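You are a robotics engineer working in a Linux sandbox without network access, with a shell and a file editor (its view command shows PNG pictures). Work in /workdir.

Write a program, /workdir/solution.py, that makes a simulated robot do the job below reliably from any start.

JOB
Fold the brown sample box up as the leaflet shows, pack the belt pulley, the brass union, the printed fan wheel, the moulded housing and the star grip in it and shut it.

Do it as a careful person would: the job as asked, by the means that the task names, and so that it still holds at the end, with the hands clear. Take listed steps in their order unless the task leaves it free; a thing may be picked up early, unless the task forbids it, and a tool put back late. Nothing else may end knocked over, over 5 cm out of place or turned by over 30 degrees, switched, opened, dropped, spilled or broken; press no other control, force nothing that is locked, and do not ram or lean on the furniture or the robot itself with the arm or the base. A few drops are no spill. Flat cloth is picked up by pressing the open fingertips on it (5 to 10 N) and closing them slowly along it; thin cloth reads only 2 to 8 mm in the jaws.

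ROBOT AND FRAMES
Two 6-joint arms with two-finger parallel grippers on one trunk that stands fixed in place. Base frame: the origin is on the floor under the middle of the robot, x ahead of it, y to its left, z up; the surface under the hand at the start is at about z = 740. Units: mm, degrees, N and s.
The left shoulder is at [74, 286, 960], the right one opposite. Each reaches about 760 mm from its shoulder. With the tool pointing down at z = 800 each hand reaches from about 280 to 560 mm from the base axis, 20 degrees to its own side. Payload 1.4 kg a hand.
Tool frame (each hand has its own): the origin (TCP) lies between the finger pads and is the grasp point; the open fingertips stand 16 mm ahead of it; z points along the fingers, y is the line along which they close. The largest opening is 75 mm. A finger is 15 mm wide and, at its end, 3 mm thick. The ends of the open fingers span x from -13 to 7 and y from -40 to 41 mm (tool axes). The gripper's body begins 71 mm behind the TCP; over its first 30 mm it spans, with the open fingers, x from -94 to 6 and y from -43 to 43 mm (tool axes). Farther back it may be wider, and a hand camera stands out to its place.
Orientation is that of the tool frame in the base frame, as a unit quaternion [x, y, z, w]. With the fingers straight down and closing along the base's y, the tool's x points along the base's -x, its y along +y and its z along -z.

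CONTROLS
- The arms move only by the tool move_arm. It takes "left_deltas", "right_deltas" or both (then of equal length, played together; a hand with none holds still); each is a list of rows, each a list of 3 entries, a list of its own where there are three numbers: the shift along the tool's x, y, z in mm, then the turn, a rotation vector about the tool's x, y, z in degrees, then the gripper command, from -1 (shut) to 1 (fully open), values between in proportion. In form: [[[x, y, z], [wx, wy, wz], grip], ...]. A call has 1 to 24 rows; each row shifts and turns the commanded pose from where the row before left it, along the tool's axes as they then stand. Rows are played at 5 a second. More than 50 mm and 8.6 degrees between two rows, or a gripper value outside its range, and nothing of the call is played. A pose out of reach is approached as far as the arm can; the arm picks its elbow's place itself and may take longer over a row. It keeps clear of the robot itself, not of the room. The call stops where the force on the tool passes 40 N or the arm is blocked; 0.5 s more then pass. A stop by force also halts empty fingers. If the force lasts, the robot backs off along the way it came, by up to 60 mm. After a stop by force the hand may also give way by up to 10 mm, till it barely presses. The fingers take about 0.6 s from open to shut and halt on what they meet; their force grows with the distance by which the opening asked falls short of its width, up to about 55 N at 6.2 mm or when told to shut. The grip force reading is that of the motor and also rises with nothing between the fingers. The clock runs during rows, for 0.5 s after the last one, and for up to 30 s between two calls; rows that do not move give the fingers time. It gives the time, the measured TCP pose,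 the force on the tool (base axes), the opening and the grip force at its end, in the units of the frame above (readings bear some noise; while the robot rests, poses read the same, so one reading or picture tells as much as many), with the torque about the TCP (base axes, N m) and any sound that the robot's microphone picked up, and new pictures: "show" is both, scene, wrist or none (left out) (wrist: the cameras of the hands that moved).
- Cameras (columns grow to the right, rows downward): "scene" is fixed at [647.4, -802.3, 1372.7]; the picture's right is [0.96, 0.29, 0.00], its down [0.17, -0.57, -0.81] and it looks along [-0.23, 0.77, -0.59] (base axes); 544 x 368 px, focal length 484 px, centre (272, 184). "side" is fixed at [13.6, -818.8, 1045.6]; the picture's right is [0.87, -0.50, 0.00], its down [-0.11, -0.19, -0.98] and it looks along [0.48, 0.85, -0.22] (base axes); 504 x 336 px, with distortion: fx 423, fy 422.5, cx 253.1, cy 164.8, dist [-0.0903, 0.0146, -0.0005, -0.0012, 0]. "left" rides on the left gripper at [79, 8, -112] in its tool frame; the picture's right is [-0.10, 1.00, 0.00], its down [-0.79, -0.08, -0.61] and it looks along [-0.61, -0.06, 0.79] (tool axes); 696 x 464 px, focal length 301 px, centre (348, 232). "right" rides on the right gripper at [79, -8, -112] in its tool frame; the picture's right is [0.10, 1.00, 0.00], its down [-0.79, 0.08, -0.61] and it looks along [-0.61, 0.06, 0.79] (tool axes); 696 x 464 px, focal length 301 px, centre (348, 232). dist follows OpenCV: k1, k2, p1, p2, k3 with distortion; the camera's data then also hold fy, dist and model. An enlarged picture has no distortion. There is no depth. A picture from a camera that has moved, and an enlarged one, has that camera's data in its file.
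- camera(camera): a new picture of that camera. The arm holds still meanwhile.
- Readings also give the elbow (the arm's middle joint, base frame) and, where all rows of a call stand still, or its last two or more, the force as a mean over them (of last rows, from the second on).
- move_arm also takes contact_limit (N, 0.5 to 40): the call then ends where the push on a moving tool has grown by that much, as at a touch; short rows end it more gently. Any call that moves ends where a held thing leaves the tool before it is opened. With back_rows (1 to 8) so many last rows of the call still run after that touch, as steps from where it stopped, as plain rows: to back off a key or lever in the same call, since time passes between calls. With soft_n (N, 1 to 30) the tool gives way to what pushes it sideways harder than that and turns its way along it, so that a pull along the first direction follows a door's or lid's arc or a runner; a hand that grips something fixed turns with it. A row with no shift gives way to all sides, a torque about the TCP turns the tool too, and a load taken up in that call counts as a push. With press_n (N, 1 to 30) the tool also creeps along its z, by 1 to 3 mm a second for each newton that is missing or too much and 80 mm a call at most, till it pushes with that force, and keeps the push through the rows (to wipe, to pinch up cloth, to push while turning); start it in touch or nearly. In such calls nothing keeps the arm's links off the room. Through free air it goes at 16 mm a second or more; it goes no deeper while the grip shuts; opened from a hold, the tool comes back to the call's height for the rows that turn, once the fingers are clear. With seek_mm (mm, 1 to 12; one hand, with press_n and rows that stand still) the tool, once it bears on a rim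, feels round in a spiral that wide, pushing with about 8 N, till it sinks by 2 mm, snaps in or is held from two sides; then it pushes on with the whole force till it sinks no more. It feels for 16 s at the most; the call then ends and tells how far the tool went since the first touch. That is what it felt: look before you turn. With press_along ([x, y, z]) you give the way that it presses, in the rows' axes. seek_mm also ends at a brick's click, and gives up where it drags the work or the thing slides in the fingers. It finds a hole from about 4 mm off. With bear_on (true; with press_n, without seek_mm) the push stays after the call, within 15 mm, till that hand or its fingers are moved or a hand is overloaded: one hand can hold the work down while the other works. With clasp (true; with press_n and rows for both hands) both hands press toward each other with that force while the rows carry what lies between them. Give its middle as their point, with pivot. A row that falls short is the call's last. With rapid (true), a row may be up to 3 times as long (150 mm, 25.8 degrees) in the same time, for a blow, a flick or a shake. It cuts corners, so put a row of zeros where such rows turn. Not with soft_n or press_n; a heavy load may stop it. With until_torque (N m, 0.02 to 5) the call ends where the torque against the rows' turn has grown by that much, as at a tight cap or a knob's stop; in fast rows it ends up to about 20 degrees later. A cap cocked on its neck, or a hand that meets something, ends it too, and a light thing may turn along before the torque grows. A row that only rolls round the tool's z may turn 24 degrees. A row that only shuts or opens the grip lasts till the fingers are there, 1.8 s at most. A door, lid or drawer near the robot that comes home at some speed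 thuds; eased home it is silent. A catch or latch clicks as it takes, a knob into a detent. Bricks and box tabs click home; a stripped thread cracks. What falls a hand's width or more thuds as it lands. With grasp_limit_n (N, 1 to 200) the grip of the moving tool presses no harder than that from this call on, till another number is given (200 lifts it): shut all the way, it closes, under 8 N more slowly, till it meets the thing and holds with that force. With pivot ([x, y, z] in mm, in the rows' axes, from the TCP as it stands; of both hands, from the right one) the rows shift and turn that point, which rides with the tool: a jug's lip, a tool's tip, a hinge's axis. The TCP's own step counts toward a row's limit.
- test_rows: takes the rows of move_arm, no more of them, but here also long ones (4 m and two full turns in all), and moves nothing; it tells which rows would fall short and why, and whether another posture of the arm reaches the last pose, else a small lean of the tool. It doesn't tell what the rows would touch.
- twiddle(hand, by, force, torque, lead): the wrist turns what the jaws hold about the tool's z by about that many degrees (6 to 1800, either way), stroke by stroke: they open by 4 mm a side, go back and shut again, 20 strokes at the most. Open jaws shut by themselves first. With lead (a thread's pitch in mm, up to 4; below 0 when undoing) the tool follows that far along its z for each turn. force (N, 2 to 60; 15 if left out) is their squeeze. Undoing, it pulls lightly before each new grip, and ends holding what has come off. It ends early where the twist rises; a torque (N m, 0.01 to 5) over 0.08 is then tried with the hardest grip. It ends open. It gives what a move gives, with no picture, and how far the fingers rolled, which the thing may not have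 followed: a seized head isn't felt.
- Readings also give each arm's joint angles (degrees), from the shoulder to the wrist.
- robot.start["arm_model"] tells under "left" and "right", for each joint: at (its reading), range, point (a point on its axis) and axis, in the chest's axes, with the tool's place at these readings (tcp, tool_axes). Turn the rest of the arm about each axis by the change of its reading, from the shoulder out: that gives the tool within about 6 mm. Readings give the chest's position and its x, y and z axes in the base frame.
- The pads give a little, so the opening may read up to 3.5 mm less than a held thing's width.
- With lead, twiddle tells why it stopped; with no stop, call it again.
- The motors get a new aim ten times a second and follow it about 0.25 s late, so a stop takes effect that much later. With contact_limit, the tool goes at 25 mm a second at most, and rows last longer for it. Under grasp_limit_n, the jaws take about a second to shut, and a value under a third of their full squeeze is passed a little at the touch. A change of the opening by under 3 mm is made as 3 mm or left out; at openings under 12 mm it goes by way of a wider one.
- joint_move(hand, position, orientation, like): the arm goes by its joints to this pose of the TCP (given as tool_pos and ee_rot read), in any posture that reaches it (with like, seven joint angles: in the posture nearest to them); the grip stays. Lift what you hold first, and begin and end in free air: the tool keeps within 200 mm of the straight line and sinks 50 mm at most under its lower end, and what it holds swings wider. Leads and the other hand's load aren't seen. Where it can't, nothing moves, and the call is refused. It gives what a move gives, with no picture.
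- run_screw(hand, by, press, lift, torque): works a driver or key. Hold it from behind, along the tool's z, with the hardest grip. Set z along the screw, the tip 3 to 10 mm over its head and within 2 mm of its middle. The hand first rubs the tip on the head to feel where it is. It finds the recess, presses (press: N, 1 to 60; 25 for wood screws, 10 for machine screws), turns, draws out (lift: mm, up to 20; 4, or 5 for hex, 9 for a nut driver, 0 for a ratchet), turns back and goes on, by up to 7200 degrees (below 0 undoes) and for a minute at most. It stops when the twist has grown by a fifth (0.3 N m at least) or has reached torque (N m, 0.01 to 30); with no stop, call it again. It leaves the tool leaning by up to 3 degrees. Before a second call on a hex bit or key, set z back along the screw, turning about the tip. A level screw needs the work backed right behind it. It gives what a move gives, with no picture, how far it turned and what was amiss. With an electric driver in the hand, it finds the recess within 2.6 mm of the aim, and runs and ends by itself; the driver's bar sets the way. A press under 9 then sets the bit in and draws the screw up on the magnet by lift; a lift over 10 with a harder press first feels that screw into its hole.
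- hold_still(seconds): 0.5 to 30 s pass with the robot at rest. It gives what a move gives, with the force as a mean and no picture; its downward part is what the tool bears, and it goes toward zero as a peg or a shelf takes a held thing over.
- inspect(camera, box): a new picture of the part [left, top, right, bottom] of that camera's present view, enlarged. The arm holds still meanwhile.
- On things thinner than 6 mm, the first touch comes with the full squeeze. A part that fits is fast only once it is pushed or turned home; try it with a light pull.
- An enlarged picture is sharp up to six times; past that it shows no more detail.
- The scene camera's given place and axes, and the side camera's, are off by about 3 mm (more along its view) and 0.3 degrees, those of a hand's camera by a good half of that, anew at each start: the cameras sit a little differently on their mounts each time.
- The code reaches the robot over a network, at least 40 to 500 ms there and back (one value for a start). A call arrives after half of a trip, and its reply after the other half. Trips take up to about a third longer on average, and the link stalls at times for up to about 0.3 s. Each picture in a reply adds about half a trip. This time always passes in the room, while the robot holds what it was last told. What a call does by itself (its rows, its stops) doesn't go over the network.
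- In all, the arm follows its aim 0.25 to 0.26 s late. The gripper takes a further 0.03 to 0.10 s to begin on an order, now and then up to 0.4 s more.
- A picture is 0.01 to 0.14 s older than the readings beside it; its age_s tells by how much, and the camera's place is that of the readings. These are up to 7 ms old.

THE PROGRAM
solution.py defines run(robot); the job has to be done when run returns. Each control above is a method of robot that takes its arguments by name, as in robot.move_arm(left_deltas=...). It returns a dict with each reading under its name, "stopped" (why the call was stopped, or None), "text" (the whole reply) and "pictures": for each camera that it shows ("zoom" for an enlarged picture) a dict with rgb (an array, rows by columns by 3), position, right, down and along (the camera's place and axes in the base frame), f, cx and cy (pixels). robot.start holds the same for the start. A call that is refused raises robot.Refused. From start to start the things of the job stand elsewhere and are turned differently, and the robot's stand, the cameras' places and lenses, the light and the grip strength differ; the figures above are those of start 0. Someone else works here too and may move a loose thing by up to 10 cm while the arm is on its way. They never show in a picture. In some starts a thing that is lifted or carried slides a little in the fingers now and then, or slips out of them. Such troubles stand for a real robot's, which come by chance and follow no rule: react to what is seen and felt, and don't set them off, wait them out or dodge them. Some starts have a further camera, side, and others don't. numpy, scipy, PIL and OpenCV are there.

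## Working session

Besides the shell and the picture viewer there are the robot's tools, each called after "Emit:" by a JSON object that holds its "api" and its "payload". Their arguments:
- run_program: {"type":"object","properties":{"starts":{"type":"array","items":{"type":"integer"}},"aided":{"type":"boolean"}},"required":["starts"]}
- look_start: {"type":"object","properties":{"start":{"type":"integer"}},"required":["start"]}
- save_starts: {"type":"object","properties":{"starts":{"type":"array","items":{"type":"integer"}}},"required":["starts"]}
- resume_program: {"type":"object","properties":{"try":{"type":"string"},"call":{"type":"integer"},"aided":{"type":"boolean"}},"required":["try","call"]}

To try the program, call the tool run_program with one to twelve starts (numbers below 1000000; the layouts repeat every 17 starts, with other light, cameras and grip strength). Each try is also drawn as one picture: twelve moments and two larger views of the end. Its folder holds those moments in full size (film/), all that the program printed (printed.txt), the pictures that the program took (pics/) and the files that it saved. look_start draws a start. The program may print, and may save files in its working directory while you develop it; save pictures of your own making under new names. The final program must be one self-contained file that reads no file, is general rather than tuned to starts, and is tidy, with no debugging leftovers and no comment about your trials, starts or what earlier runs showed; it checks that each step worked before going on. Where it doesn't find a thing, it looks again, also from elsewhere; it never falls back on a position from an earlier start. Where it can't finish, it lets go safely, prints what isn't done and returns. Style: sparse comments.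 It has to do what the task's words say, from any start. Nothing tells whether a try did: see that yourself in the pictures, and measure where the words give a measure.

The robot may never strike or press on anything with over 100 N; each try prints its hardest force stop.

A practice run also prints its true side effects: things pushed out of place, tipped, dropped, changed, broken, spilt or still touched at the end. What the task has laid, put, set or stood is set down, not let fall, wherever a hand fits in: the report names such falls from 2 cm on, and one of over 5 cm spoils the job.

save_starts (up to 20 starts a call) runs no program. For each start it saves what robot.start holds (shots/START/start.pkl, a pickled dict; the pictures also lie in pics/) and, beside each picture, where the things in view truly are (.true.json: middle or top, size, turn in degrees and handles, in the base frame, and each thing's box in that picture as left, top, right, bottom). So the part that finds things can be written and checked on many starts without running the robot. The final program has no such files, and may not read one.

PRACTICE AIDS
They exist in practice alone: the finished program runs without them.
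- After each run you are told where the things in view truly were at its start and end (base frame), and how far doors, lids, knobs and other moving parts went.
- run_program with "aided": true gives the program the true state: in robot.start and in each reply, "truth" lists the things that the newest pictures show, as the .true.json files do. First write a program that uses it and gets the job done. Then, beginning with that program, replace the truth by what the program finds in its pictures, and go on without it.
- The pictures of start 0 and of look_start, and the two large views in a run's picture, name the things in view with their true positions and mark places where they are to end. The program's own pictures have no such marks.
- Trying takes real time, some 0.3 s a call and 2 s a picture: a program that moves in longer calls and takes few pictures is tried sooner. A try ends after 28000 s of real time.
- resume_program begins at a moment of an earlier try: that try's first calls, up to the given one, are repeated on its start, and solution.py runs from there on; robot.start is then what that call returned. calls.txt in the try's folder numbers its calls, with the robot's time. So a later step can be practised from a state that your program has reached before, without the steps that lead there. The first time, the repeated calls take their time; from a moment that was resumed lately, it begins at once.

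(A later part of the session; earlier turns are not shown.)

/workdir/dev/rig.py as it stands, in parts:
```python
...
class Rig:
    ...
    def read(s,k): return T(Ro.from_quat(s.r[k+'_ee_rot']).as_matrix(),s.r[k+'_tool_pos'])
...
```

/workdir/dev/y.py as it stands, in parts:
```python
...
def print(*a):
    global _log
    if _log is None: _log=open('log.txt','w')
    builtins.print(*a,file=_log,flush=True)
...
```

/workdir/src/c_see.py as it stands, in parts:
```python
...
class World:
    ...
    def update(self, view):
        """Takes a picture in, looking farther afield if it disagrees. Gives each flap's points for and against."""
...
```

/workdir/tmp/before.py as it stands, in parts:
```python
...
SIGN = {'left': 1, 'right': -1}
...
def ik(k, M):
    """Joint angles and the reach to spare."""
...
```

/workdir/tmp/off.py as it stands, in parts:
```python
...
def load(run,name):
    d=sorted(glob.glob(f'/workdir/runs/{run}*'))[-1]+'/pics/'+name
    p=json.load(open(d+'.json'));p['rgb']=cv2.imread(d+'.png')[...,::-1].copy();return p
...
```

```bash
cd /workdir && ls runs/100_start3402; sed -n 222,230p runs/100_start3402/calls.txt | cut -c1-400; grep -n "STOP" runs/100_start3402/log.txt; python3 - <<'E'
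import pickle,numpy as np,glob
s=''.join(open(f).read() for f in sorted(glob.glob('/workdir/src/[a-y]*.py')));G={};exec(s,G);globals().update(G)
np.set_printoptions(precision=1,suppress=True,linewidth=200)
M=pickle.load(open('/workdir/runs/100_start3402/marks.pkl','rb'));print(M.keys())
for m in ('fail1','fail2'):
    st=pickle.loads(M[m]);h=st['hands'];print(m,st['n'],st['world']['x'][36:42])
    for k in SIGN:
        q,sp=ik(k,h['sent'][k]);print(k,h['sent'][k][:3,3],q,sp,h['aim'][k],h['load'][k])
E
```

```text
calls.txt
film
film.png
log.txt
marks.pkl
pics
printed.txt
solution.py
views.pkl
222 595.7 s move_arm
223 597.1 s move_arm
224 598.5 s move_arm
225 599.8 s move_arm
226 603.2 s move_arm
227 604.2 s move_arm
228 606.6 s move_arm
229 607.9 s move_arm
230 608.7 s joint_move
64:STOP 227 stopped in row 2 (right hand): the force on the tool passed its limit at 40 N (the readings are from after the stop); the commanded pose is now the me
dict_keys(['wings', 'fail0', 'fail1', 'fail2', 'end'])
fail1 227 [342.7  -2.1 740.1   0.   -0.   -0.6]
left [537.2  51.9 771.8] [21.3 65.5 53.3 43.7 75.9 23.6] 30.41981368986069 [21.3 65.5 53.3 43.7 75.9 23.6] [0. 0. 0. 0. 0. 0.]
right [ 528.9 -102.6  767.4] [18.9 62.4 58.5 46.2 83.  19.5] 38.74294987168997 [18.9 62.4 58.5 46.2 83.  19.5] [0. 0. 0. 0. 0. 0.]
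fail2 253 [344.8 -10.  740.1   0.   -0.    0.7]
left [488.3  58.9 694.2] [23.2 73.1 55.6 44.6 77.9 24.9] 34.06781933010399 [22.2 66.5 52.7 42.9 74.6 25.5] [ 1.2  8.1  4.1  0.3  0.5 -0.1]
right [537.1 -82.8 795.8] [17.6 60.4 58.1 44.5 72.7 18.6] 38.09520119654661 [16.8 60.5 58.5 45.2 74.6 17.8] [ 1.  -0.3 -0.3 -0.1 -0.3  0.1]
```

```bash
cd /workdir && cp -r src tmp/src_bak10 && dev/b ZOOM=False && python3 dev/fake.py 13 | tail -3; dev/final && cp solution.py tmp/final_101.py && awk 'length>132' solution.py | wc -l; python3 -m pyflakes solution.py 2>&1 | head; grep -n "#" solution.py | cut -c1-140; grep -nE "open\(|pickle|truth|rep\(|print\(" solution.py
```

```text
layout 13 sim time 680
   right side CLASH 46 box left 4
   wings CLASH 149 box left 2
1677 lines
0
python3.13: No module named pyflakes
130:# ---------------------------------------------------------------- arm
197:# ---------------------------------------------------------------- box
198:# Box frame: x from the front wall to the lid, y to the left, origin under the middle of the floor.
269:# ---------------------------------------------------------------- seeing
604:# ---------------------------------------------------------------- moving
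753:# ---------------------------------------------------------------- the job
799:# u: where along the box to look at the result; least: the angles that the creases must keep
1476:        if R[2, 0] > .1:  # leaning back, the hand would not fit into the tray
1581:            if pad()[0] < u - 12:  # the tuck has run against the front wall
552:def footprint(pic, C, pixels, heights):
570:            part = footprint(view.pic, C, np.argwhere(patch)[:, ::-1], (level + 2, level + 16))
1675:        print(f'Gave up: {trouble}. Not done: {", ".join(step.name for step in steps)}.')
1677:        print('The box is folded, packed and shut.')
```

```bash
cd /workdir && wc -l solution.py && cmp solution.py tmp/final_101.py && echo same && python3 -c "import ast;ast.parse(open('solution.py').read())" && ls
```

```text
1677 solution.py
same
dev
pics
runs
shots
solution.py
src
start0
tmp
```

Emit:
{"api": "run_program", "payload": {"starts": [5100,5101,5102,5103,5104,5105,5106,5107,5108,5109,5110,5111], "aided": false}}

```text
start 5100: the program ran to its end; ended at 820 s after 288 calls; force stops 0; side effects: none; picture: runs/101_start5100/film.png
truly, at the start (base frame, mm): brown sample box middle [437.0, -69.0, 741.0], turned -60.0 degrees; belt pulley middle [407.0, 176.0, 748.0], turned -90.0 degrees; brown sample box inside top [439.0, -69.0, 743.0], turned -60.0 degrees; brass union middle [494.0, 211.0, 749.0], turned 12.0 degrees; printed fan wheel middle [370.0, -285.0, 749.0], turned -102.0 degrees; moulded housing middle [478.0, -262.0, 748.0], turned 70.0 degrees; star grip middle [419.0, -346.0, 749.0], turned -110.0 degrees; brown sample box left side middle [380.0, 30.0, 741.0], turned to 0.0 degrees (shut 90.0, open 0.0); brown sample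 box left front ear middle [299.0, -17.0, 741.0], turned to -0.0 degrees (shut 90.0, open 0.0); brown sample box left back ear middle [460.0, 75.0, 741.0], turned to 0.0 degrees (shut 90.0, open 0.0); brown sample box front wall middle [357.0, -115.0, 741.0], turned to -0.0 degrees (shut 90.0, open 0.0); brown sample box wall top middle [335.0, -128.0, 741.0], turned to -0.0 degrees (shut 90.0, open 0.0); brown sample box back wall middle [517.0, -24.0, 741.0], turned to -0.0 degrees (shut 90.0, open 0.0); brown sample box left lid wing middle [543.0, 111.0, 741.0], turned to 0.0 degrees (shut 90.0, open 0.0); brown sample box inner wall middle [313.0, -140.0, 741.0], turned to 0.0 degrees (shut 90.0, open 0.0); brown sample box lid middle [592.0, 19.0, 741.0], turned to 0.0 degrees (shut 90.0, open 0.0)
truly, at the end (base frame, mm): brown sample box middle [344.0, -2.0, 741.0], turned -91.0 degrees; belt pulley middle [320.0, 42.0, 751.0], turned 144.0 degrees; brown sample box inside top [345.0, -2.0, 743.0], turned -91.0 degrees; brass union middle [376.0, 22.0, 752.0], turned -150.0 degrees; printed fan wheel middle [318.0, -57.0, 752.0], turned 81.0 degrees; moulded housing middle [372.0, -36.0, 751.0], turned -92.0 degrees; star grip middle [331.0, -3.0, 752.0], turned -41.0 degrees; brown sample box left side middle [345.0, 89.0, 764.0], turned to 90.5 degrees (shut 90.0, open 0.0); brown sample box right side middle [342.0, -93.0, 764.0], turned to 90.2 degrees (shut 90.0, open 0.0); brown sample box left lid wing middle [350.0, 81.0, 767.0], turned to 103.2 degrees (shut 90.0, open 0.0); brown sample box right lid wing middle [347.0, -87.0, 766.0], turned to 97.9 degrees (shut 90.0, open 0.0); brown sample box left front ear middle [279.0, 62.0, 764.0], turned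 to 89.6 degrees (shut 90.0, open 0.0); brown sample box right front ear middle [277.0, -64.0, 764.0], turned to 89.6 degrees (shut 90.0, open 0.0); brown sample box left back ear middle [411.0, 63.0, 764.0], turned to 89.4 degrees (shut 90.0, open 0.0); brown sample box right back ear middle [408.0, -69.0, 764.0], turned to 89.4 degrees (shut 90.0, open 0.0); brown sample box wall top middle [278.0, -1.0, 787.0], turned to 82.3 degrees (shut 90.0, open 0.0)
truly, parts that move: brown sample box left side turns from 90 (shut) to 0 (open) degrees: 0 at the start, -0.1 to 135.8 on the way, 90.5 at the end; brown sample box left front ear turns from 90 (shut) to 0 (open) degrees: -0 at the start, -2.7 to 117.8 on the way, 89.6 at the end; brown sample box left back ear turns from 90 (shut) to 0 (open) degrees: 0 at the start, -2.6 to 168.7 on the way, 89.4 at the end; brown sample box front wall turns from 90 (shut) to 0 (open) degrees: -0 at the start, -0.1 to 90.7 on the way, 89.4 at the end; brown sample box wall top turns from 90 (shut) to 0 (open) degrees: -0 at the start, -0.1 to 93.7 on the way, 82.3 at the end; brown sample box back wall turns from 90 (shut) to 0 (open) degrees: -0 at the start, -0.8 to 38.2 on the way, 27.9 at the end; brown sample box left lid wing turns from 90 (shut) to 0 (open) degrees: 0 at the start, 0 to 172 on the way, 103.2 at the end; brown sample box inner wall turns from 90 (shut) to 0 (open) degrees: 0 at the start, 0 to 110.7 on the way, 96.7 at the end
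The box is folded, packed and shut.

start 5101: the program ran to its end; ended at 828 s after 284 calls; force stops 0; side effects: none; picture: runs/101_start5101/film.png
truly, at the start (base frame, mm): brown sample box middle [375.0, 113.0, 741.0], turned -85.0 degrees; belt pulley middle [332.0, 293.0, 748.0], turned -83.0 degrees; brown sample box inside top [377.0, 114.0, 743.0], turned -85.0 degrees; brass union middle [472.0, 333.0, 749.0], turned -13.0 degrees; printed fan wheel middle [320.0, -176.0, 749.0], turned -102.0 degrees; moulded housing middle [460.0, -194.0, 748.0], turned 52.0 degrees; star grip middle [368.0, -252.0, 749.0], turned -69.0 degrees; brown sample box right front ear middle [292.0, -9.0, 741.0], turned to -0.0 degrees (shut 90.0, open 0.0); brown sample box right side middle [386.0, 0.0, 741.0], turned to 0.0 degrees (shut 90.0, open 0.0); brown sample box left front ear middle [271.0, 218.0, 741.0], turned to -0.0 degrees (shut 90.0, open 0.0); brown sample box front wall middle [284.0, 105.0, 741.0], turned to -0.0 degrees (shut 90.0, open 0.0); brown sample box wall top middle [258.0, 102.0, 741.0], turned to -0.0 degrees (shut 90.0, open 0.0); brown sample box right back ear middle [477.0, 9.0, 741.0], turned to 0.0 degrees (shut 90.0, open 0.0); brown sample box inner wall middle [233.0, 100.0, 741.0], turned to 0.0 degrees (shut 90.0, open 0.0); brown sample box left side middle [364.0, 227.0, 741.0], turned to 0.0 degrees (shut 90.0, open 0.0); brown sample box left back ear middle [455.0, 235.0, 741.0], turned to 0.0 degrees (shut 90.0, open 0.0)
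truly, at the end (base frame, mm): brown sample box middle [333.0, -2.0, 741.0], turned -90.0 degrees; belt pulley middle [312.0, 42.0, 751.0], turned 148.0 degrees; brown sample box inside top [335.0, -2.0, 743.0], turned -90.0 degrees; brass union middle [368.0, 27.0, 752.0], turned 151.0 degrees; printed fan wheel middle [306.0, -57.0, 752.0], turned 79.0 degrees; moulded housing middle [320.0, -1.0, 751.0], turned 91.0 degrees; star grip middle [367.0, -28.0, 752.0], turned -34.0 degrees; brown sample box right side middle [333.0, -93.0, 764.0], turned to 90.5 degrees (shut 90.0, open 0.0); brown sample box right lid wing middle [338.0, -86.0, 768.0], turned to 99.0 degrees (shut 90.0, open 0.0); brown sample box left side middle [334.0, 90.0, 764.0], turned to 89.5 degrees (shut 90.0, open 0.0); brown sample box left lid wing middle [338.0, 82.0, 769.0], turned to 103.3 degrees (shut 90.0, open 0.0); brown sample box right front ear middle [267.0, -64.0, 764.0], turned to 89.6 degrees (shut 90.0, open 0.0); brown sample box left front ear middle [268.0, 62.0, 764.0], turned to 89.6 degrees (shut 90.0, open 0.0); brown sample box right back ear middle [399.0, -68.0, 764.0], turned to 89.4 degrees (shut 90.0, open 0.0); brown sample box left back ear middle [399.0, 65.0, 764.0], turned to 89.4 degrees (shut 90.0, open 0.0); brown sample box wall top middle [267.0, -1.0, 787.0], turned to 86.3 degrees (shut 90.0, open 0.0)
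truly, parts that move: brown sample box right front ear turns from 90 (shut) to 0 (open) degrees: -0 at the start, -2 to 112.5 on the way, 89.6 at the end; brown sample box right side turns from 90 (shut) to 0 (open) degrees: 0 at the start, -0.1 to 135.4 on the way, 90.5 at the end; brown sample box left front ear turns from 90 (shut) to 0 (open) degrees: -0 at the start, -4.2 to 114.8 on the way, 89.6 at the end; brown sample box front wall turns from 90 (shut) to 0 (open) degrees: -0 at the start, -0.1 to 90.7 on the way, 89.4 at the end; brown sample box wall top turns from 90 (shut) to 0 (open) degrees: -0 at the start, -0 to 97.7 on the way, 86.3 at the end; brown sample box right back ear turns from 90 (shut) to 0 (open) degrees: 0 at the start, -2 to 171.4 on the way, 89.4 at the end; brown sample box inner wall turns from 90 (shut) to 0 (open) degrees: 0 at the start, 0 to 108.7 on the way, 92.8 at the end; brown sample box left side turns from 90 (shut) to 0 (open) degrees: 0 at the start, -0.1 to 136.6 on the way, 89.5 at the end
The box is folded, packed and shut.

start 5102: the program ran to its end; ended at 812 s after 295 calls; force stops 0; side effects: none; picture: runs/101_start5102/film.png
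truly, at the start (base frame, mm): brown sample box middle [339.0, -88.0, 741.0], turned -63.0 degrees; belt pulley middle [302.0, 163.0, 748.0], turned -105.0 degrees; brown sample box inside top [341.0, -87.0, 743.0], turned -63.0 degrees; brass union middle [423.0, 174.0, 749.0], turned 13.0 degrees; printed fan wheel middle [252.0, -282.0, 749.0], turned -109.0 degrees; moulded housing middle [346.0, -291.0, 748.0], turned 84.0 degrees; star grip middle [339.0, -355.0, 749.0], turned -93.0 degrees; brown sample box left side middle [288.0, 14.0, 741.0], turned to 0.0 degrees (shut 90.0, open 0.0); brown sample box left front ear middle [204.0, -28.0, 741.0], turned to -0.0 degrees (shut 90.0, open 0.0); brown sample box left back ear middle [370.0, 55.0, 741.0], turned to 0.0 degrees (shut 90.0, open 0.0); brown sample box front wall middle [257.0, -129.0, 741.0], turned to -0.0 degrees (shut 90.0, open 0.0); brown sample box back wall middle [421.0, -47.0, 741.0], turned to -0.0 degrees (shut 90.0, open 0.0); brown sample box right front ear middle [306.0, -232.0, 741.0], turned to -0.0 degrees (shut 90.0, open 0.0); brown sample box wall top middle [234.0, -140.0, 741.0], turned to -0.0 degrees (shut 90.0, open 0.0); brown sample box left lid wing middle [455.0, 86.0, 741.0], turned to 0.0 degrees (shut 90.0, open 0.0); brown sample box inner wall middle [211.0, -152.0, 741.0], turned to 0.0 degrees (shut 90.0, open 0.0)
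truly, at the end (base frame, mm): brown sample box middle [345.0, 0.0, 741.0], turned -88.0 degrees; belt pulley middle [318.0, 42.0, 751.0], turned 131.0 degrees; brown sample box inside top [347.0, 0.0, 743.0], turned -88.0 degrees; brass union middle [374.0, 26.0, 752.0], turned -89.0 degrees; printed fan wheel middle [322.0, -51.0, 752.0], turned 62.0 degrees; moulded housing middle [334.0, -4.0, 751.0], turned -88.0 degrees; star grip middle [379.0, -26.0, 752.0], turned -36.0 degrees; brown sample box left side middle [342.0, 91.0, 764.0], turned to 89.4 degrees (shut 90.0, open 0.0); brown sample box left lid wing middle [347.0, 83.0, 769.0], turned to 103.2 degrees (shut 90.0, open 0.0); brown sample box right side middle [348.0, -92.0, 764.0], turned to 90.1 degrees (shut 90.0, open 0.0); brown sample box right lid wing middle [353.0, -85.0, 769.0], turned to 98.5 degrees (shut 90.0, open 0.0); brown sample box left front ear middle [277.0, 61.0, 764.0], turned to 89.6 degrees (shut 90.0, open 0.0); brown sample box right front ear middle [282.0, -65.0, 764.0], turned to 89.6 degrees (shut 90.0, open 0.0); brown sample box left back ear middle [409.0, 68.0, 764.0], turned to 89.4 degrees (shut 90.0, open 0.0); brown sample box right back ear middle [413.0, -64.0, 764.0], turned to 89.4 degrees (shut 90.0, open 0.0); brown sample box wall top middle [279.0, -3.0, 787.0], turned to 86.4 degrees (shut 90.0, open 0.0)
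truly, parts that move: brown sample box left side turns from 90 (shut) to 0 (open) degrees: 0 at the start, -0.1 to 136.2 on the way, 89.4 at the end; brown sample box left front ear turns from 90 (shut) to 0 (open) degrees: -0 at the start, -3.4 to 118 on the way, 89.6 at the end; brown sample box left back ear turns from 90 (shut) to 0 (open) degrees: 0 at the start, -3.4 to 172 on the way, 89.4 at the end; brown sample box front wall turns from 90 (shut) to 0 (open) degrees: -0 at the start, -0.1 to 90.7 on the way, 89.4 at the end; brown sample box back wall turns from 90 (shut) to 0 (open) degrees: -0 at the start, -0.8 to 39 on the way, 27.8 at the end; brown sample box right front ear turns from 90 (shut) to 0 (open) degrees: -0 at the start, -3.2 to 112.5 on the way, 89.6 at the end; brown sample box wall top turns from 90 (shut) to 0 (open) degrees: -0 at the start, -0 to 97.2 on the way, 86.4 at the end; brown sample box left lid wing turns from 90 (shut) to 0 (open) degrees: 0 at the start, 0 to 172 on the way, 103.2 at the end
The box is folded, packed and shut.

start 5103: the program ran to its end; ended at 816 s after 281 calls; force stops 0; side effects: none; picture: runs/101_start5103/film.png
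truly, at the start (base frame, mm): brown sample box middle [409.0, 54.0, 741.0], turned -108.0 degrees; belt pulley middle [294.0, 273.0, 748.0], turned -103.0 degrees; brown sample box inside top [411.0, 53.0, 743.0], turned -108.0 degrees; brass union middle [395.0, 281.0, 749.0], turned 0.0 degrees; printed fan wheel middle [253.0, -199.0, 749.0], turned -80.0 degrees; moulded housing middle [362.0, -197.0, 748.0], turned 54.0 degrees; star grip middle [304.0, -349.0, 749.0], turned -100.0 degrees; brown sample box left front ear middle [354.0, 191.0, 741.0], turned to -0.0 degrees (shut 90.0, open 0.0); brown sample box left side middle [444.0, 162.0, 741.0], turned to 0.0 degrees (shut 90.0, open 0.0); brown sample box front wall middle [322.0, 81.0, 741.0], turned to -0.0 degrees (shut 90.0, open 0.0); brown sample box wall top middle [297.0, 89.0, 741.0], turned to -0.0 degrees (shut 90.0, open 0.0); brown sample box inner wall middle [273.0, 97.0, 741.0], turned to 0.0 degrees (shut 90.0, open 0.0); brown sample box right side middle [375.0, -55.0, 741.0], turned to 0.0 degrees (shut 90.0, open 0.0); brown sample box right back ear middle [462.0, -83.0, 741.0], turned to 0.0 degrees (shut 90.0, open 0.0); brown sample box left back ear middle [531.0, 135.0, 741.0], turned to 0.0 degrees (shut 90.0, open 0.0); brown sample box right front ear middle [285.0, -27.0, 741.0], turned to -0.0 degrees (shut 90.0, open 0.0)
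truly, at the end (base frame, mm): brown sample box middle [359.0, -1.0, 741.0], turned -90.0 degrees; belt pulley middle [336.0, 48.0, 751.0], turned 112.0 degrees; brown sample box inside top [360.0, -1.0, 743.0], turned -90.0 degrees; brass union middle [392.0, 28.0, 752.0], turned -90.0 degrees; printed fan wheel middle [389.0, -28.0, 752.0], turned 75.0 degrees; moulded housing middle [344.0, -4.0, 751.0], turned 90.0 degrees; star grip middle [331.0, -51.0, 752.0], turned 70.0 degrees; brown sample box right side middle [359.0, -92.0, 764.0], turned to 90.1 degrees (shut 90.0, open 0.0); brown sample box left side middle [358.0, 91.0, 764.0], turned to 89.4 degrees (shut 90.0, open 0.0); brown sample box right lid wing middle [363.0, -85.0, 769.0], turned to 99.1 degrees (shut 90.0, open 0.0); brown sample box left lid wing middle [363.0, 82.0, 769.0], turned to 103.3 degrees (shut 90.0, open 0.0); brown sample box right front ear middle [293.0, -64.0, 764.0], turned to 89.6 degrees (shut 90.0, open 0.0); brown sample box left front ear middle [293.0, 62.0, 764.0], turned to 89.6 degrees (shut 90.0, open 0.0); brown sample box right back ear middle [425.0, -67.0, 764.0], turned to 89.4 degrees (shut 90.0, open 0.0); brown sample box left back ear middle [425.0, 66.0, 764.0], turned to 89.4 degrees (shut 90.0, open 0.0); brown sample box wall top middle [293.0, -1.0, 787.0], turned to 84.4 degrees (shut 90.0, open 0.0)
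truly, parts that move: brown sample box left front ear turns from 90 (shut) to 0 (open) degrees: -0 at the start, -2.4 to 113.8 on the way, 89.6 at the end; brown sample box left side turns from 90 (shut) to 0 (open) degrees: 0 at the start, -0.1 to 135.6 on the way, 89.4 at the end; brown sample box front wall turns from 90 (shut) to 0 (open) degrees: -0 at the start, -0.1 to 90.7 on the way, 89.4 at the end; brown sample box wall top turns from 90 (shut) to 0 (open) degrees: -0 at the start, -0.1 to 96.9 on the way, 84.4 at the end; brown sample box inner wall turns from 90 (shut) to 0 (open) degrees: 0 at the start, 0 to 109.4 on the way, 94.6 at the end; brown sample box right side turns from 90 (shut) to 0 (open) degrees: 0 at the start, -0.1 to 135 on the way, 90.1 at the end; brown sample box right back ear turns from 90 (shut) to 0 (open) degrees: 0 at the start, -1.4 to 171.1 on the way, 89.4 at the end; brown sample box left back ear turns from 90 (shut) to 0 (open) degrees: 0 at the start, -2.4 to 171.3 on the way, 89.4 at the end
The box is folded, packed and shut.

start 5104: the program ran to its end; ended at 796 s after 263 calls; force stops 0; side effects: none; picture: runs/101_start5104/film.png
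truly, at the start (base frame, mm): brown sample box middle [415.0, -13.0, 741.0], turned -87.0 degrees; belt pulley middle [312.0, 252.0, 748.0], turned -93.0 degrees; brown sample box inside top [417.0, -12.0, 743.0], turned -87.0 degrees; brass union middle [420.0, 229.0, 749.0], turned -16.0 degrees; printed fan wheel middle [242.0, -194.0, 749.0], turned -96.0 degrees; moulded housing middle [392.0, -239.0, 748.0], turned 61.0 degrees; star grip middle [308.0, -313.0, 749.0], turned -71.0 degrees; brown sample box left front ear middle [314.0, 96.0, 741.0], turned to -0.0 degrees (shut 90.0, open 0.0); brown sample box right front ear middle [328.0, -132.0, 741.0], turned to -0.0 degrees (shut 90.0, open 0.0); brown sample box right side middle [422.0, -127.0, 741.0], turned to 0.0 degrees (shut 90.0, open 0.0); brown sample box left side middle [408.0, 101.0, 741.0], turned to 0.0 degrees (shut 90.0, open 0.0); brown sample box front wall middle [324.0, -18.0, 741.0], turned to -0.0 degrees (shut 90.0, open 0.0); brown sample box wall top middle [298.0, -20.0, 741.0], turned to -0.0 degrees (shut 90.0, open 0.0); brown sample box inner wall middle [272.0, -21.0, 741.0], turned to 0.0 degrees (shut 90.0, open 0.0); brown sample box right back ear middle [513.0, -121.0, 741.0], turned to 0.0 degrees (shut 90.0, open 0.0); brown sample box left back ear middle [499.0, 107.0, 741.0], turned to 0.0 degrees (shut 90.0, open 0.0)
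truly, at the end (base frame, mm): brown sample box middle [334.0, 11.0, 741.0], turned -89.0 degrees; belt pulley middle [312.0, 56.0, 751.0], turned 150.0 degrees; brown sample box inside top [335.0, 11.0, 743.0], turned -89.0 degrees; brass union middle [365.0, 40.0, 752.0], turned -89.0 degrees; printed fan wheel middle [366.0, -16.0, 752.0], turned 16.0 degrees; moulded housing middle [323.0, 7.0, 751.0], turned 90.0 degrees; star grip middle [310.0, -42.0, 752.0], turned 134.0 degrees; brown sample box left side middle [332.0, 102.0, 764.0], turned to 89.7 degrees (shut 90.0, open 0.0); brown sample box left lid wing middle [338.0, 94.0, 767.0], turned to 103.3 degrees (shut 90.0, open 0.0); brown sample box right side middle [335.0, -81.0, 764.0], turned to 89.7 degrees (shut 90.0, open 0.0); brown sample box right lid wing middle [340.0, -74.0, 767.0], turned to 99.1 degrees (shut 90.0, open 0.0); brown sample box left front ear middle [267.0, 73.0, 764.0], turned to 89.6 degrees (shut 90.0, open 0.0); brown sample box right front ear middle [269.0, -53.0, 764.0], turned to 89.6 degrees (shut 90.0, open 0.0); brown sample box left back ear middle [399.0, 78.0, 764.0], turned to 89.4 degrees (shut 90.0, open 0.0); brown sample box right back ear middle [401.0, -55.0, 764.0], turned to 89.4 degrees (shut 90.0, open 0.0); brown sample box wall top middle [268.0, 10.0, 787.0], turned to 85.8 degrees (shut 90.0, open 0.0)
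truly, parts that move: brown sample box left front ear turns from 90 (shut) to 0 (open) degrees: -0 at the start, -4.3 to 115.3 on the way, 89.6 at the end; brown sample box right front ear turns from 90 (shut) to 0 (open) degrees: -0 at the start, -3.5 to 113.2 on the way, 89.6 at the end; brown sample box right side turns from 90 (shut) to 0 (open) degrees: 0 at the start, 0 to 136.2 on the way, 89.7 at the end; brown sample box left side turns from 90 (shut) to 0 (open) degrees: 0 at the start, -0.1 to 137 on the way, 89.7 at the end; brown sample box front wall turns from 90 (shut) to 0 (open) degrees: -0 at the start, -0.1 to 90.7 on the way, 89.4 at the end; brown sample box wall top turns from 90 (shut) to 0 (open) degrees: -0 at the start, -0 to 97.1 on the way, 85.8 at the end; brown sample box inner wall turns from 90 (shut) to 0 (open) degrees: 0 at the start, 0 to 109.4 on the way, 93.3 at the end; brown sample box right back ear turns from 90 (shut) to 0 (open) degrees: 0 at the start, -3.5 to 171.6 on the way, 89.4 at the end
The box is folded, packed and shut.

start 5105: the program ran to its end; ended at 847 s after 294 calls; force stops 0; side effects: none; picture: runs/101_start5105/film.png
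truly, at the start (base frame, mm): brown sample box middle [279.0, 120.0, 741.0], turned -80.0 degrees; belt pulley middle [248.0, 306.0, 748.0], turned -101.0 degrees; brown sample box inside top [280.0, 120.0, 743.0], turned -80.0 degrees; brass union middle [384.0, 323.0, 749.0], turned 8.0 degrees; printed fan wheel middle [255.0, -187.0, 749.0], turned -70.0 degrees; moulded housing middle [353.0, -193.0, 748.0], turned 71.0 degrees; star grip middle [307.0, -301.0, 749.0], turned -94.0 degrees; brown sample box left side middle [259.0, 233.0, 741.0], turned to 0.0 degrees (shut 90.0, open 0.0); brown sample box back wall middle [369.0, 136.0, 741.0], turned to -0.0 degrees (shut 90.0, open 0.0); brown sample box left back ear middle [349.0, 248.0, 741.0], turned to 0.0 degrees (shut 90.0, open 0.0); brown sample box right side middle [298.0, 8.0, 741.0], turned to 0.0 degrees (shut 90.0, open 0.0); brown sample box right front ear middle [205.0, -8.0, 741.0], turned to -0.0 degrees (shut 90.0, open 0.0); brown sample box front wall middle [188.0, 104.0, 741.0], turned to -0.0 degrees (shut 90.0, open 0.0); brown sample box left front ear middle [166.0, 216.0, 741.0], turned to -0.0 degrees (shut 90.0, open 0.0); brown sample box wall top middle [163.0, 100.0, 741.0], turned to -0.0 degrees (shut 90.0, open 0.0); brown sample box right back ear middle [388.0, 23.0, 741.0], turned to 0.0 degrees (shut 90.0, open 0.0)
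truly, at the end (base frame, mm): brown sample box middle [359.0, 10.0, 741.0], turned -89.0 degrees; belt pulley middle [388.0, 39.0, 751.0], turned 114.0 degrees; brown sample box inside top [361.0, 10.0, 743.0], turned -89.0 degrees; brass union middle [330.0, 55.0, 752.0], turned -89.0 degrees; printed fan wheel middle [346.0, 8.0, 752.0], turned 72.0 degrees; moulded housing middle [389.0, -19.0, 751.0], turned 91.0 degrees; star grip middle [333.0, -40.0, 752.0], turned 76.0 degrees; brown sample box left side middle [357.0, 101.0, 764.0], turned to 89.7 degrees (shut 90.0, open 0.0); brown sample box left lid wing middle [363.0, 93.0, 767.0], turned to 103.0 degrees (shut 90.0, open 0.0); brown sample box right side middle [361.0, -82.0, 764.0], turned to 90.0 degrees (shut 90.0, open 0.0); brown sample box right lid wing middle [366.0, -75.0, 766.0], turned to 99.1 degrees (shut 90.0, open 0.0); brown sample box left front ear middle [292.0, 71.0, 764.0], turned to 89.6 degrees (shut 90.0, open 0.0); brown sample box right front ear middle [294.0, -54.0, 764.0], turned to 89.6 degrees (shut 90.0, open 0.0); brown sample box left back ear middle [424.0, 77.0, 764.0], turned to 89.4 degrees (shut 90.0, open 0.0); brown sample box right back ear middle [426.0, -55.0, 764.0], turned to 89.4 degrees (shut 90.0, open 0.0); brown sample box wall top middle [293.0, 8.0, 787.0], turned to 82.5 degrees (shut 90.0, open 0.0)
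truly, parts that move: brown sample box left side turns from 90 (shut) to 0 (open) degrees: 0 at the start, -0.1 to 136.2 on the way, 89.7 at the end; brown sample box back wall turns from 90 (shut) to 0 (open) degrees: -0 at the start, -0.7 to 38.6 on the way, 30.1 at the end; brown sample box left back ear turns from 90 (shut) to 0 (open) degrees: 0 at the start, -3.5 to 171.9 on the way, 89.4 at the end; brown sample box right side turns from 90 (shut) to 0 (open) degrees: 0 at the start, -0.1 to 135.6 on the way, 90 at the end; brown sample box right front ear turns from 90 (shut) to 0 (open) degrees: -0 at the start, -2.3 to 113 on the way, 89.6 at the end; brown sample box front wall turns from 90 (shut) to 0 (open) degrees: -0 at the start, -0.1 to 90.7 on the way, 89.4 at the end; brown sample box left front ear turns from 90 (shut) to 0 (open) degrees: -0 at the start, -3.5 to 114.7 on the way, 89.6 at the end; brown sample box wall top turns from 90 (shut) to 0 (open) degrees: -0 at the start, -0 to 96.4 on the way, 82.5 at the end
The box is folded, packed and shut.

start 5106: the program ran to its end; ended at 877 s after 303 calls; force stops 0; side effects: none; picture: runs/101_start5106/film.png
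truly, at the start (base frame, mm): brown sample box middle [473.0, 77.0, 741.0], turned -85.0 degrees; belt pulley middle [316.0, 365.0, 748.0], turned -71.0 degrees; brown sample box inside top [475.0, 78.0, 743.0], turned -85.0 degrees; brass union middle [428.0, 376.0, 749.0], turned 1.0 degrees; printed fan wheel middle [335.0, -113.0, 749.0], turned -101.0 degrees; moulded housing middle [439.0, -145.0, 748.0], turned 111.0 degrees; star grip middle [401.0, -229.0, 749.0], turned -103.0 degrees; brown sample box left front ear middle [368.0, 182.0, 741.0], turned to -0.0 degrees (shut 90.0, open 0.0); brown sample box left side middle [462.0, 191.0, 741.0], turned to 0.0 degrees (shut 90.0, open 0.0); brown sample box wall top middle [356.0, 66.0, 741.0], turned to -0.0 degrees (shut 90.0, open 0.0); brown sample box inner wall middle [331.0, 64.0, 741.0], turned to 0.0 degrees (shut 90.0, open 0.0); brown sample box front wall middle [382.0, 69.0, 741.0], turned to -0.0 degrees (shut 90.0, open 0.0); brown sample box right front ear middle [390.0, -45.0, 741.0], turned to -0.0 degrees (shut 90.0, open 0.0); brown sample box left back ear middle [553.0, 199.0, 741.0], turned to 0.0 degrees (shut 90.0, open 0.0); brown sample box right side middle [484.0, -36.0, 741.0], turned to 0.0 degrees (shut 90.0, open 0.0); brown sample box back wall middle [564.0, 86.0, 741.0], turned to -0.0 degrees (shut 90.0, open 0.0)
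truly, at the end (base frame, mm): brown sample box middle [339.0, 5.0, 741.0], turned -86.0 degrees; belt pulley middle [311.0, 48.0, 751.0], turned 143.0 degrees; brown sample box inside top [341.0, 5.0, 743.0], turned -86.0 degrees; brass union middle [369.0, 34.0, 752.0], turned -87.0 degrees; printed fan wheel middle [318.0, -45.0, 752.0], turned 8.0 degrees; moulded housing middle [327.0, 2.0, 751.0], turned -86.0 degrees; star grip middle [373.0, -20.0, 752.0], turned -34.0 degrees; brown sample box left side middle [333.0, 96.0, 764.0], turned to 90.1 degrees (shut 90.0, open 0.0); brown sample box left lid wing middle [339.0, 88.0, 767.0], turned to 103.2 degrees (shut 90.0, open 0.0); brown sample box right side middle [345.0, -87.0, 764.0], turned to 90.3 degrees (shut 90.0, open 0.0); brown sample box right lid wing middle [349.0, -79.0, 766.0], turned to 98.6 degrees (shut 90.0, open 0.0); brown sample box right front ear middle [277.0, -62.0, 764.0], turned to 89.6 degrees (shut 90.0, open 0.0); brown sample box left front ear middle [269.0, 63.0, 764.0], turned to 89.6 degrees (shut 90.0, open 0.0); brown sample box left back ear middle [400.0, 75.0, 764.0], turned to 89.4 degrees (shut 90.0, open 0.0); brown sample box right back ear middle [409.0, -57.0, 764.0], turned to 89.4 degrees (shut 90.0, open 0.0); brown sample box wall top middle [273.0, 0.0, 787.0], turned to 85.1 degrees (shut 90.0, open 0.0)
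truly, parts that move: brown sample box left front ear turns from 90 (shut) to 0 (open) degrees: -0 at the start, -3.9 to 114.9 on the way, 89.6 at the end; brown sample box left side turns from 90 (shut) to 0 (open) degrees: 0 at the start, -0.1 to 136.4 on the way, 90.1 at the end; brown sample box wall top turns from 90 (shut) to 0 (open) degrees: -0 at the start, -0 to 96.3 on the way, 85.1 at the end; brown sample box inner wall turns from 90 (shut) to 0 (open) degrees: 0 at the start, 0 to 106.5 on the way, 93.9 at the end; brown sample box front wall turns from 90 (shut) to 0 (open) degrees: -0 at the start, -0.1 to 90.7 on the way, 89.4 at the end; brown sample box right front ear turns from 90 (shut) to 0 (open) degrees: -0 at the start, -3 to 112.8 on the way, 89.6 at the end; brown sample box left back ear turns from 90 (shut) to 0 (open) degrees: 0 at the start, -3.9 to 172 on the way, 89.4 at the end; brown sample box right side turns from 90 (shut) to 0 (open) degrees: 0 at the start, -0.1 to 135.9 on the way, 90.3 at the end
The box is folded, packed and shut.

start 5107: the program ran to its end; ended at 852 s after 279 calls; force stops 0; side effects: none; picture: runs/101_start5107/film.png
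truly, at the start (base frame, mm): brown sample box middle [347.0, -33.0, 741.0], turned -110.0 degrees; belt pulley middle [299.0, 173.0, 748.0], turned -94.0 degrees; brown sample box inside top [348.0, -34.0, 743.0], turned -110.0 degrees; brass union middle [406.0, 222.0, 749.0], turned 9.0 degrees; printed fan wheel middle [250.0, -296.0, 749.0], turned -75.0 degrees; moulded housing middle [396.0, -290.0, 748.0], turned 62.0 degrees; star grip middle [314.0, -336.0, 749.0], turned -97.0 degrees; brown sample box right back ear middle [394.0, -172.0, 741.0], turned to 0.0 degrees (shut 90.0, open 0.0); brown sample box right side middle [308.0, -141.0, 741.0], turned to 0.0 degrees (shut 90.0, open 0.0); brown sample box right lid wing middle [482.0, -193.0, 741.0], turned to 0.0 degrees (shut 90.0, open 0.0); brown sample box right front ear middle [219.0, -109.0, 741.0], turned to -0.0 degrees (shut 90.0, open 0.0); brown sample box wall top middle [236.0, 6.0, 741.0], turned to -0.0 degrees (shut 90.0, open 0.0); brown sample box inner wall middle [212.0, 15.0, 741.0], turned to 0.0 degrees (shut 90.0, open 0.0); brown sample box front wall middle [260.0, -2.0, 741.0], turned to -0.0 degrees (shut 90.0, open 0.0); brown sample box left front ear middle [296.0, 106.0, 741.0], turned to -0.0 degrees (shut 90.0, open 0.0); brown sample box back wall middle [433.0, -65.0, 741.0], turned to -0.0 degrees (shut 90.0, open 0.0)
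truly, at the end (base frame, mm): brown sample box middle [339.0, 16.0, 741.0], turned -88.0 degrees; belt pulley middle [313.0, 60.0, 751.0], turned 122.0 degrees; brown sample box inside top [340.0, 16.0, 743.0], turned -88.0 degrees; brass union middle [367.0, 45.0, 752.0], turned -148.0 degrees; printed fan wheel middle [314.0, -31.0, 752.0], turned 66.0 degrees; moulded housing middle [326.0, 15.0, 751.0], turned 92.0 degrees; star grip middle [370.0, -7.0, 752.0], turned 73.0 degrees; brown sample box left side middle [336.0, 108.0, 764.0], turned to 89.5 degrees (shut 90.0, open 0.0); brown sample box left lid wing middle [341.0, 100.0, 768.0], turned to 103.3 degrees (shut 90.0, open 0.0); brown sample box right side middle [341.0, -75.0, 764.0], turned to 90.1 degrees (shut 90.0, open 0.0); brown sample box left front ear middle [271.0, 77.0, 764.0], turned to 89.6 degrees (shut 90.0, open 0.0); brown sample box right lid wing middle [346.0, -68.0, 768.0], turned to 99.2 degrees (shut 90.0, open 0.0); brown sample box right front ear middle [275.0, -49.0, 764.0], turned to 89.6 degrees (shut 90.0, open 0.0); brown sample box left back ear middle [403.0, 84.0, 764.0], turned to 89.4 degrees (shut 90.0, open 0.0); brown sample box right back ear middle [406.0, -48.0, 764.0], turned to 89.4 degrees (shut 90.0, open 0.0); brown sample box wall top middle [273.0, 14.0, 787.0], turned to 86.2 degrees (shut 90.0, open 0.0)
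truly, parts that move: brown sample box right back ear turns from 90 (shut) to 0 (open) degrees: 0 at the start, -3.3 to 170.9 on the way, 89.4 at the end; brown sample box right side turns from 90 (shut) to 0 (open) degrees: 0 at the start, 0 to 136.1 on the way, 90.1 at the end; brown sample box right lid wing turns from 90 (shut) to 0 (open) degrees: 0 at the start, -0.3 to 172 on the way, 99.2 at the end; brown sample box right front ear turns from 90 (shut) to 0 (open) degrees: -0 at the start, -3.3 to 112.9 on the way, 89.6 at the end; brown sample box wall top turns from 90 (shut) to 0 (open) degrees: -0 at the start, -0 to 97.4 on the way, 86.2 at the end; brown sample box inner wall turns from 90 (shut) to 0 (open) degrees: 0 at the start, 0 to 109.1 on the way, 92.9 at the end; brown sample box front wall turns from 90 (shut) to 0 (open) degrees: -0 at the start, -0.1 to 90.7 on the way, 89.4 at the end; brown sample box left front ear turns from 90 (shut) to 0 (open) degrees: -0 at the start, -2.2 to 119.4 on the way, 89.6 at the end
The box is folded, packed and shut.

start 5108: the program ran to its end; ended at 794 s after 285 calls; force stops 0; side effects: none; picture: runs/101_start5108/film.png
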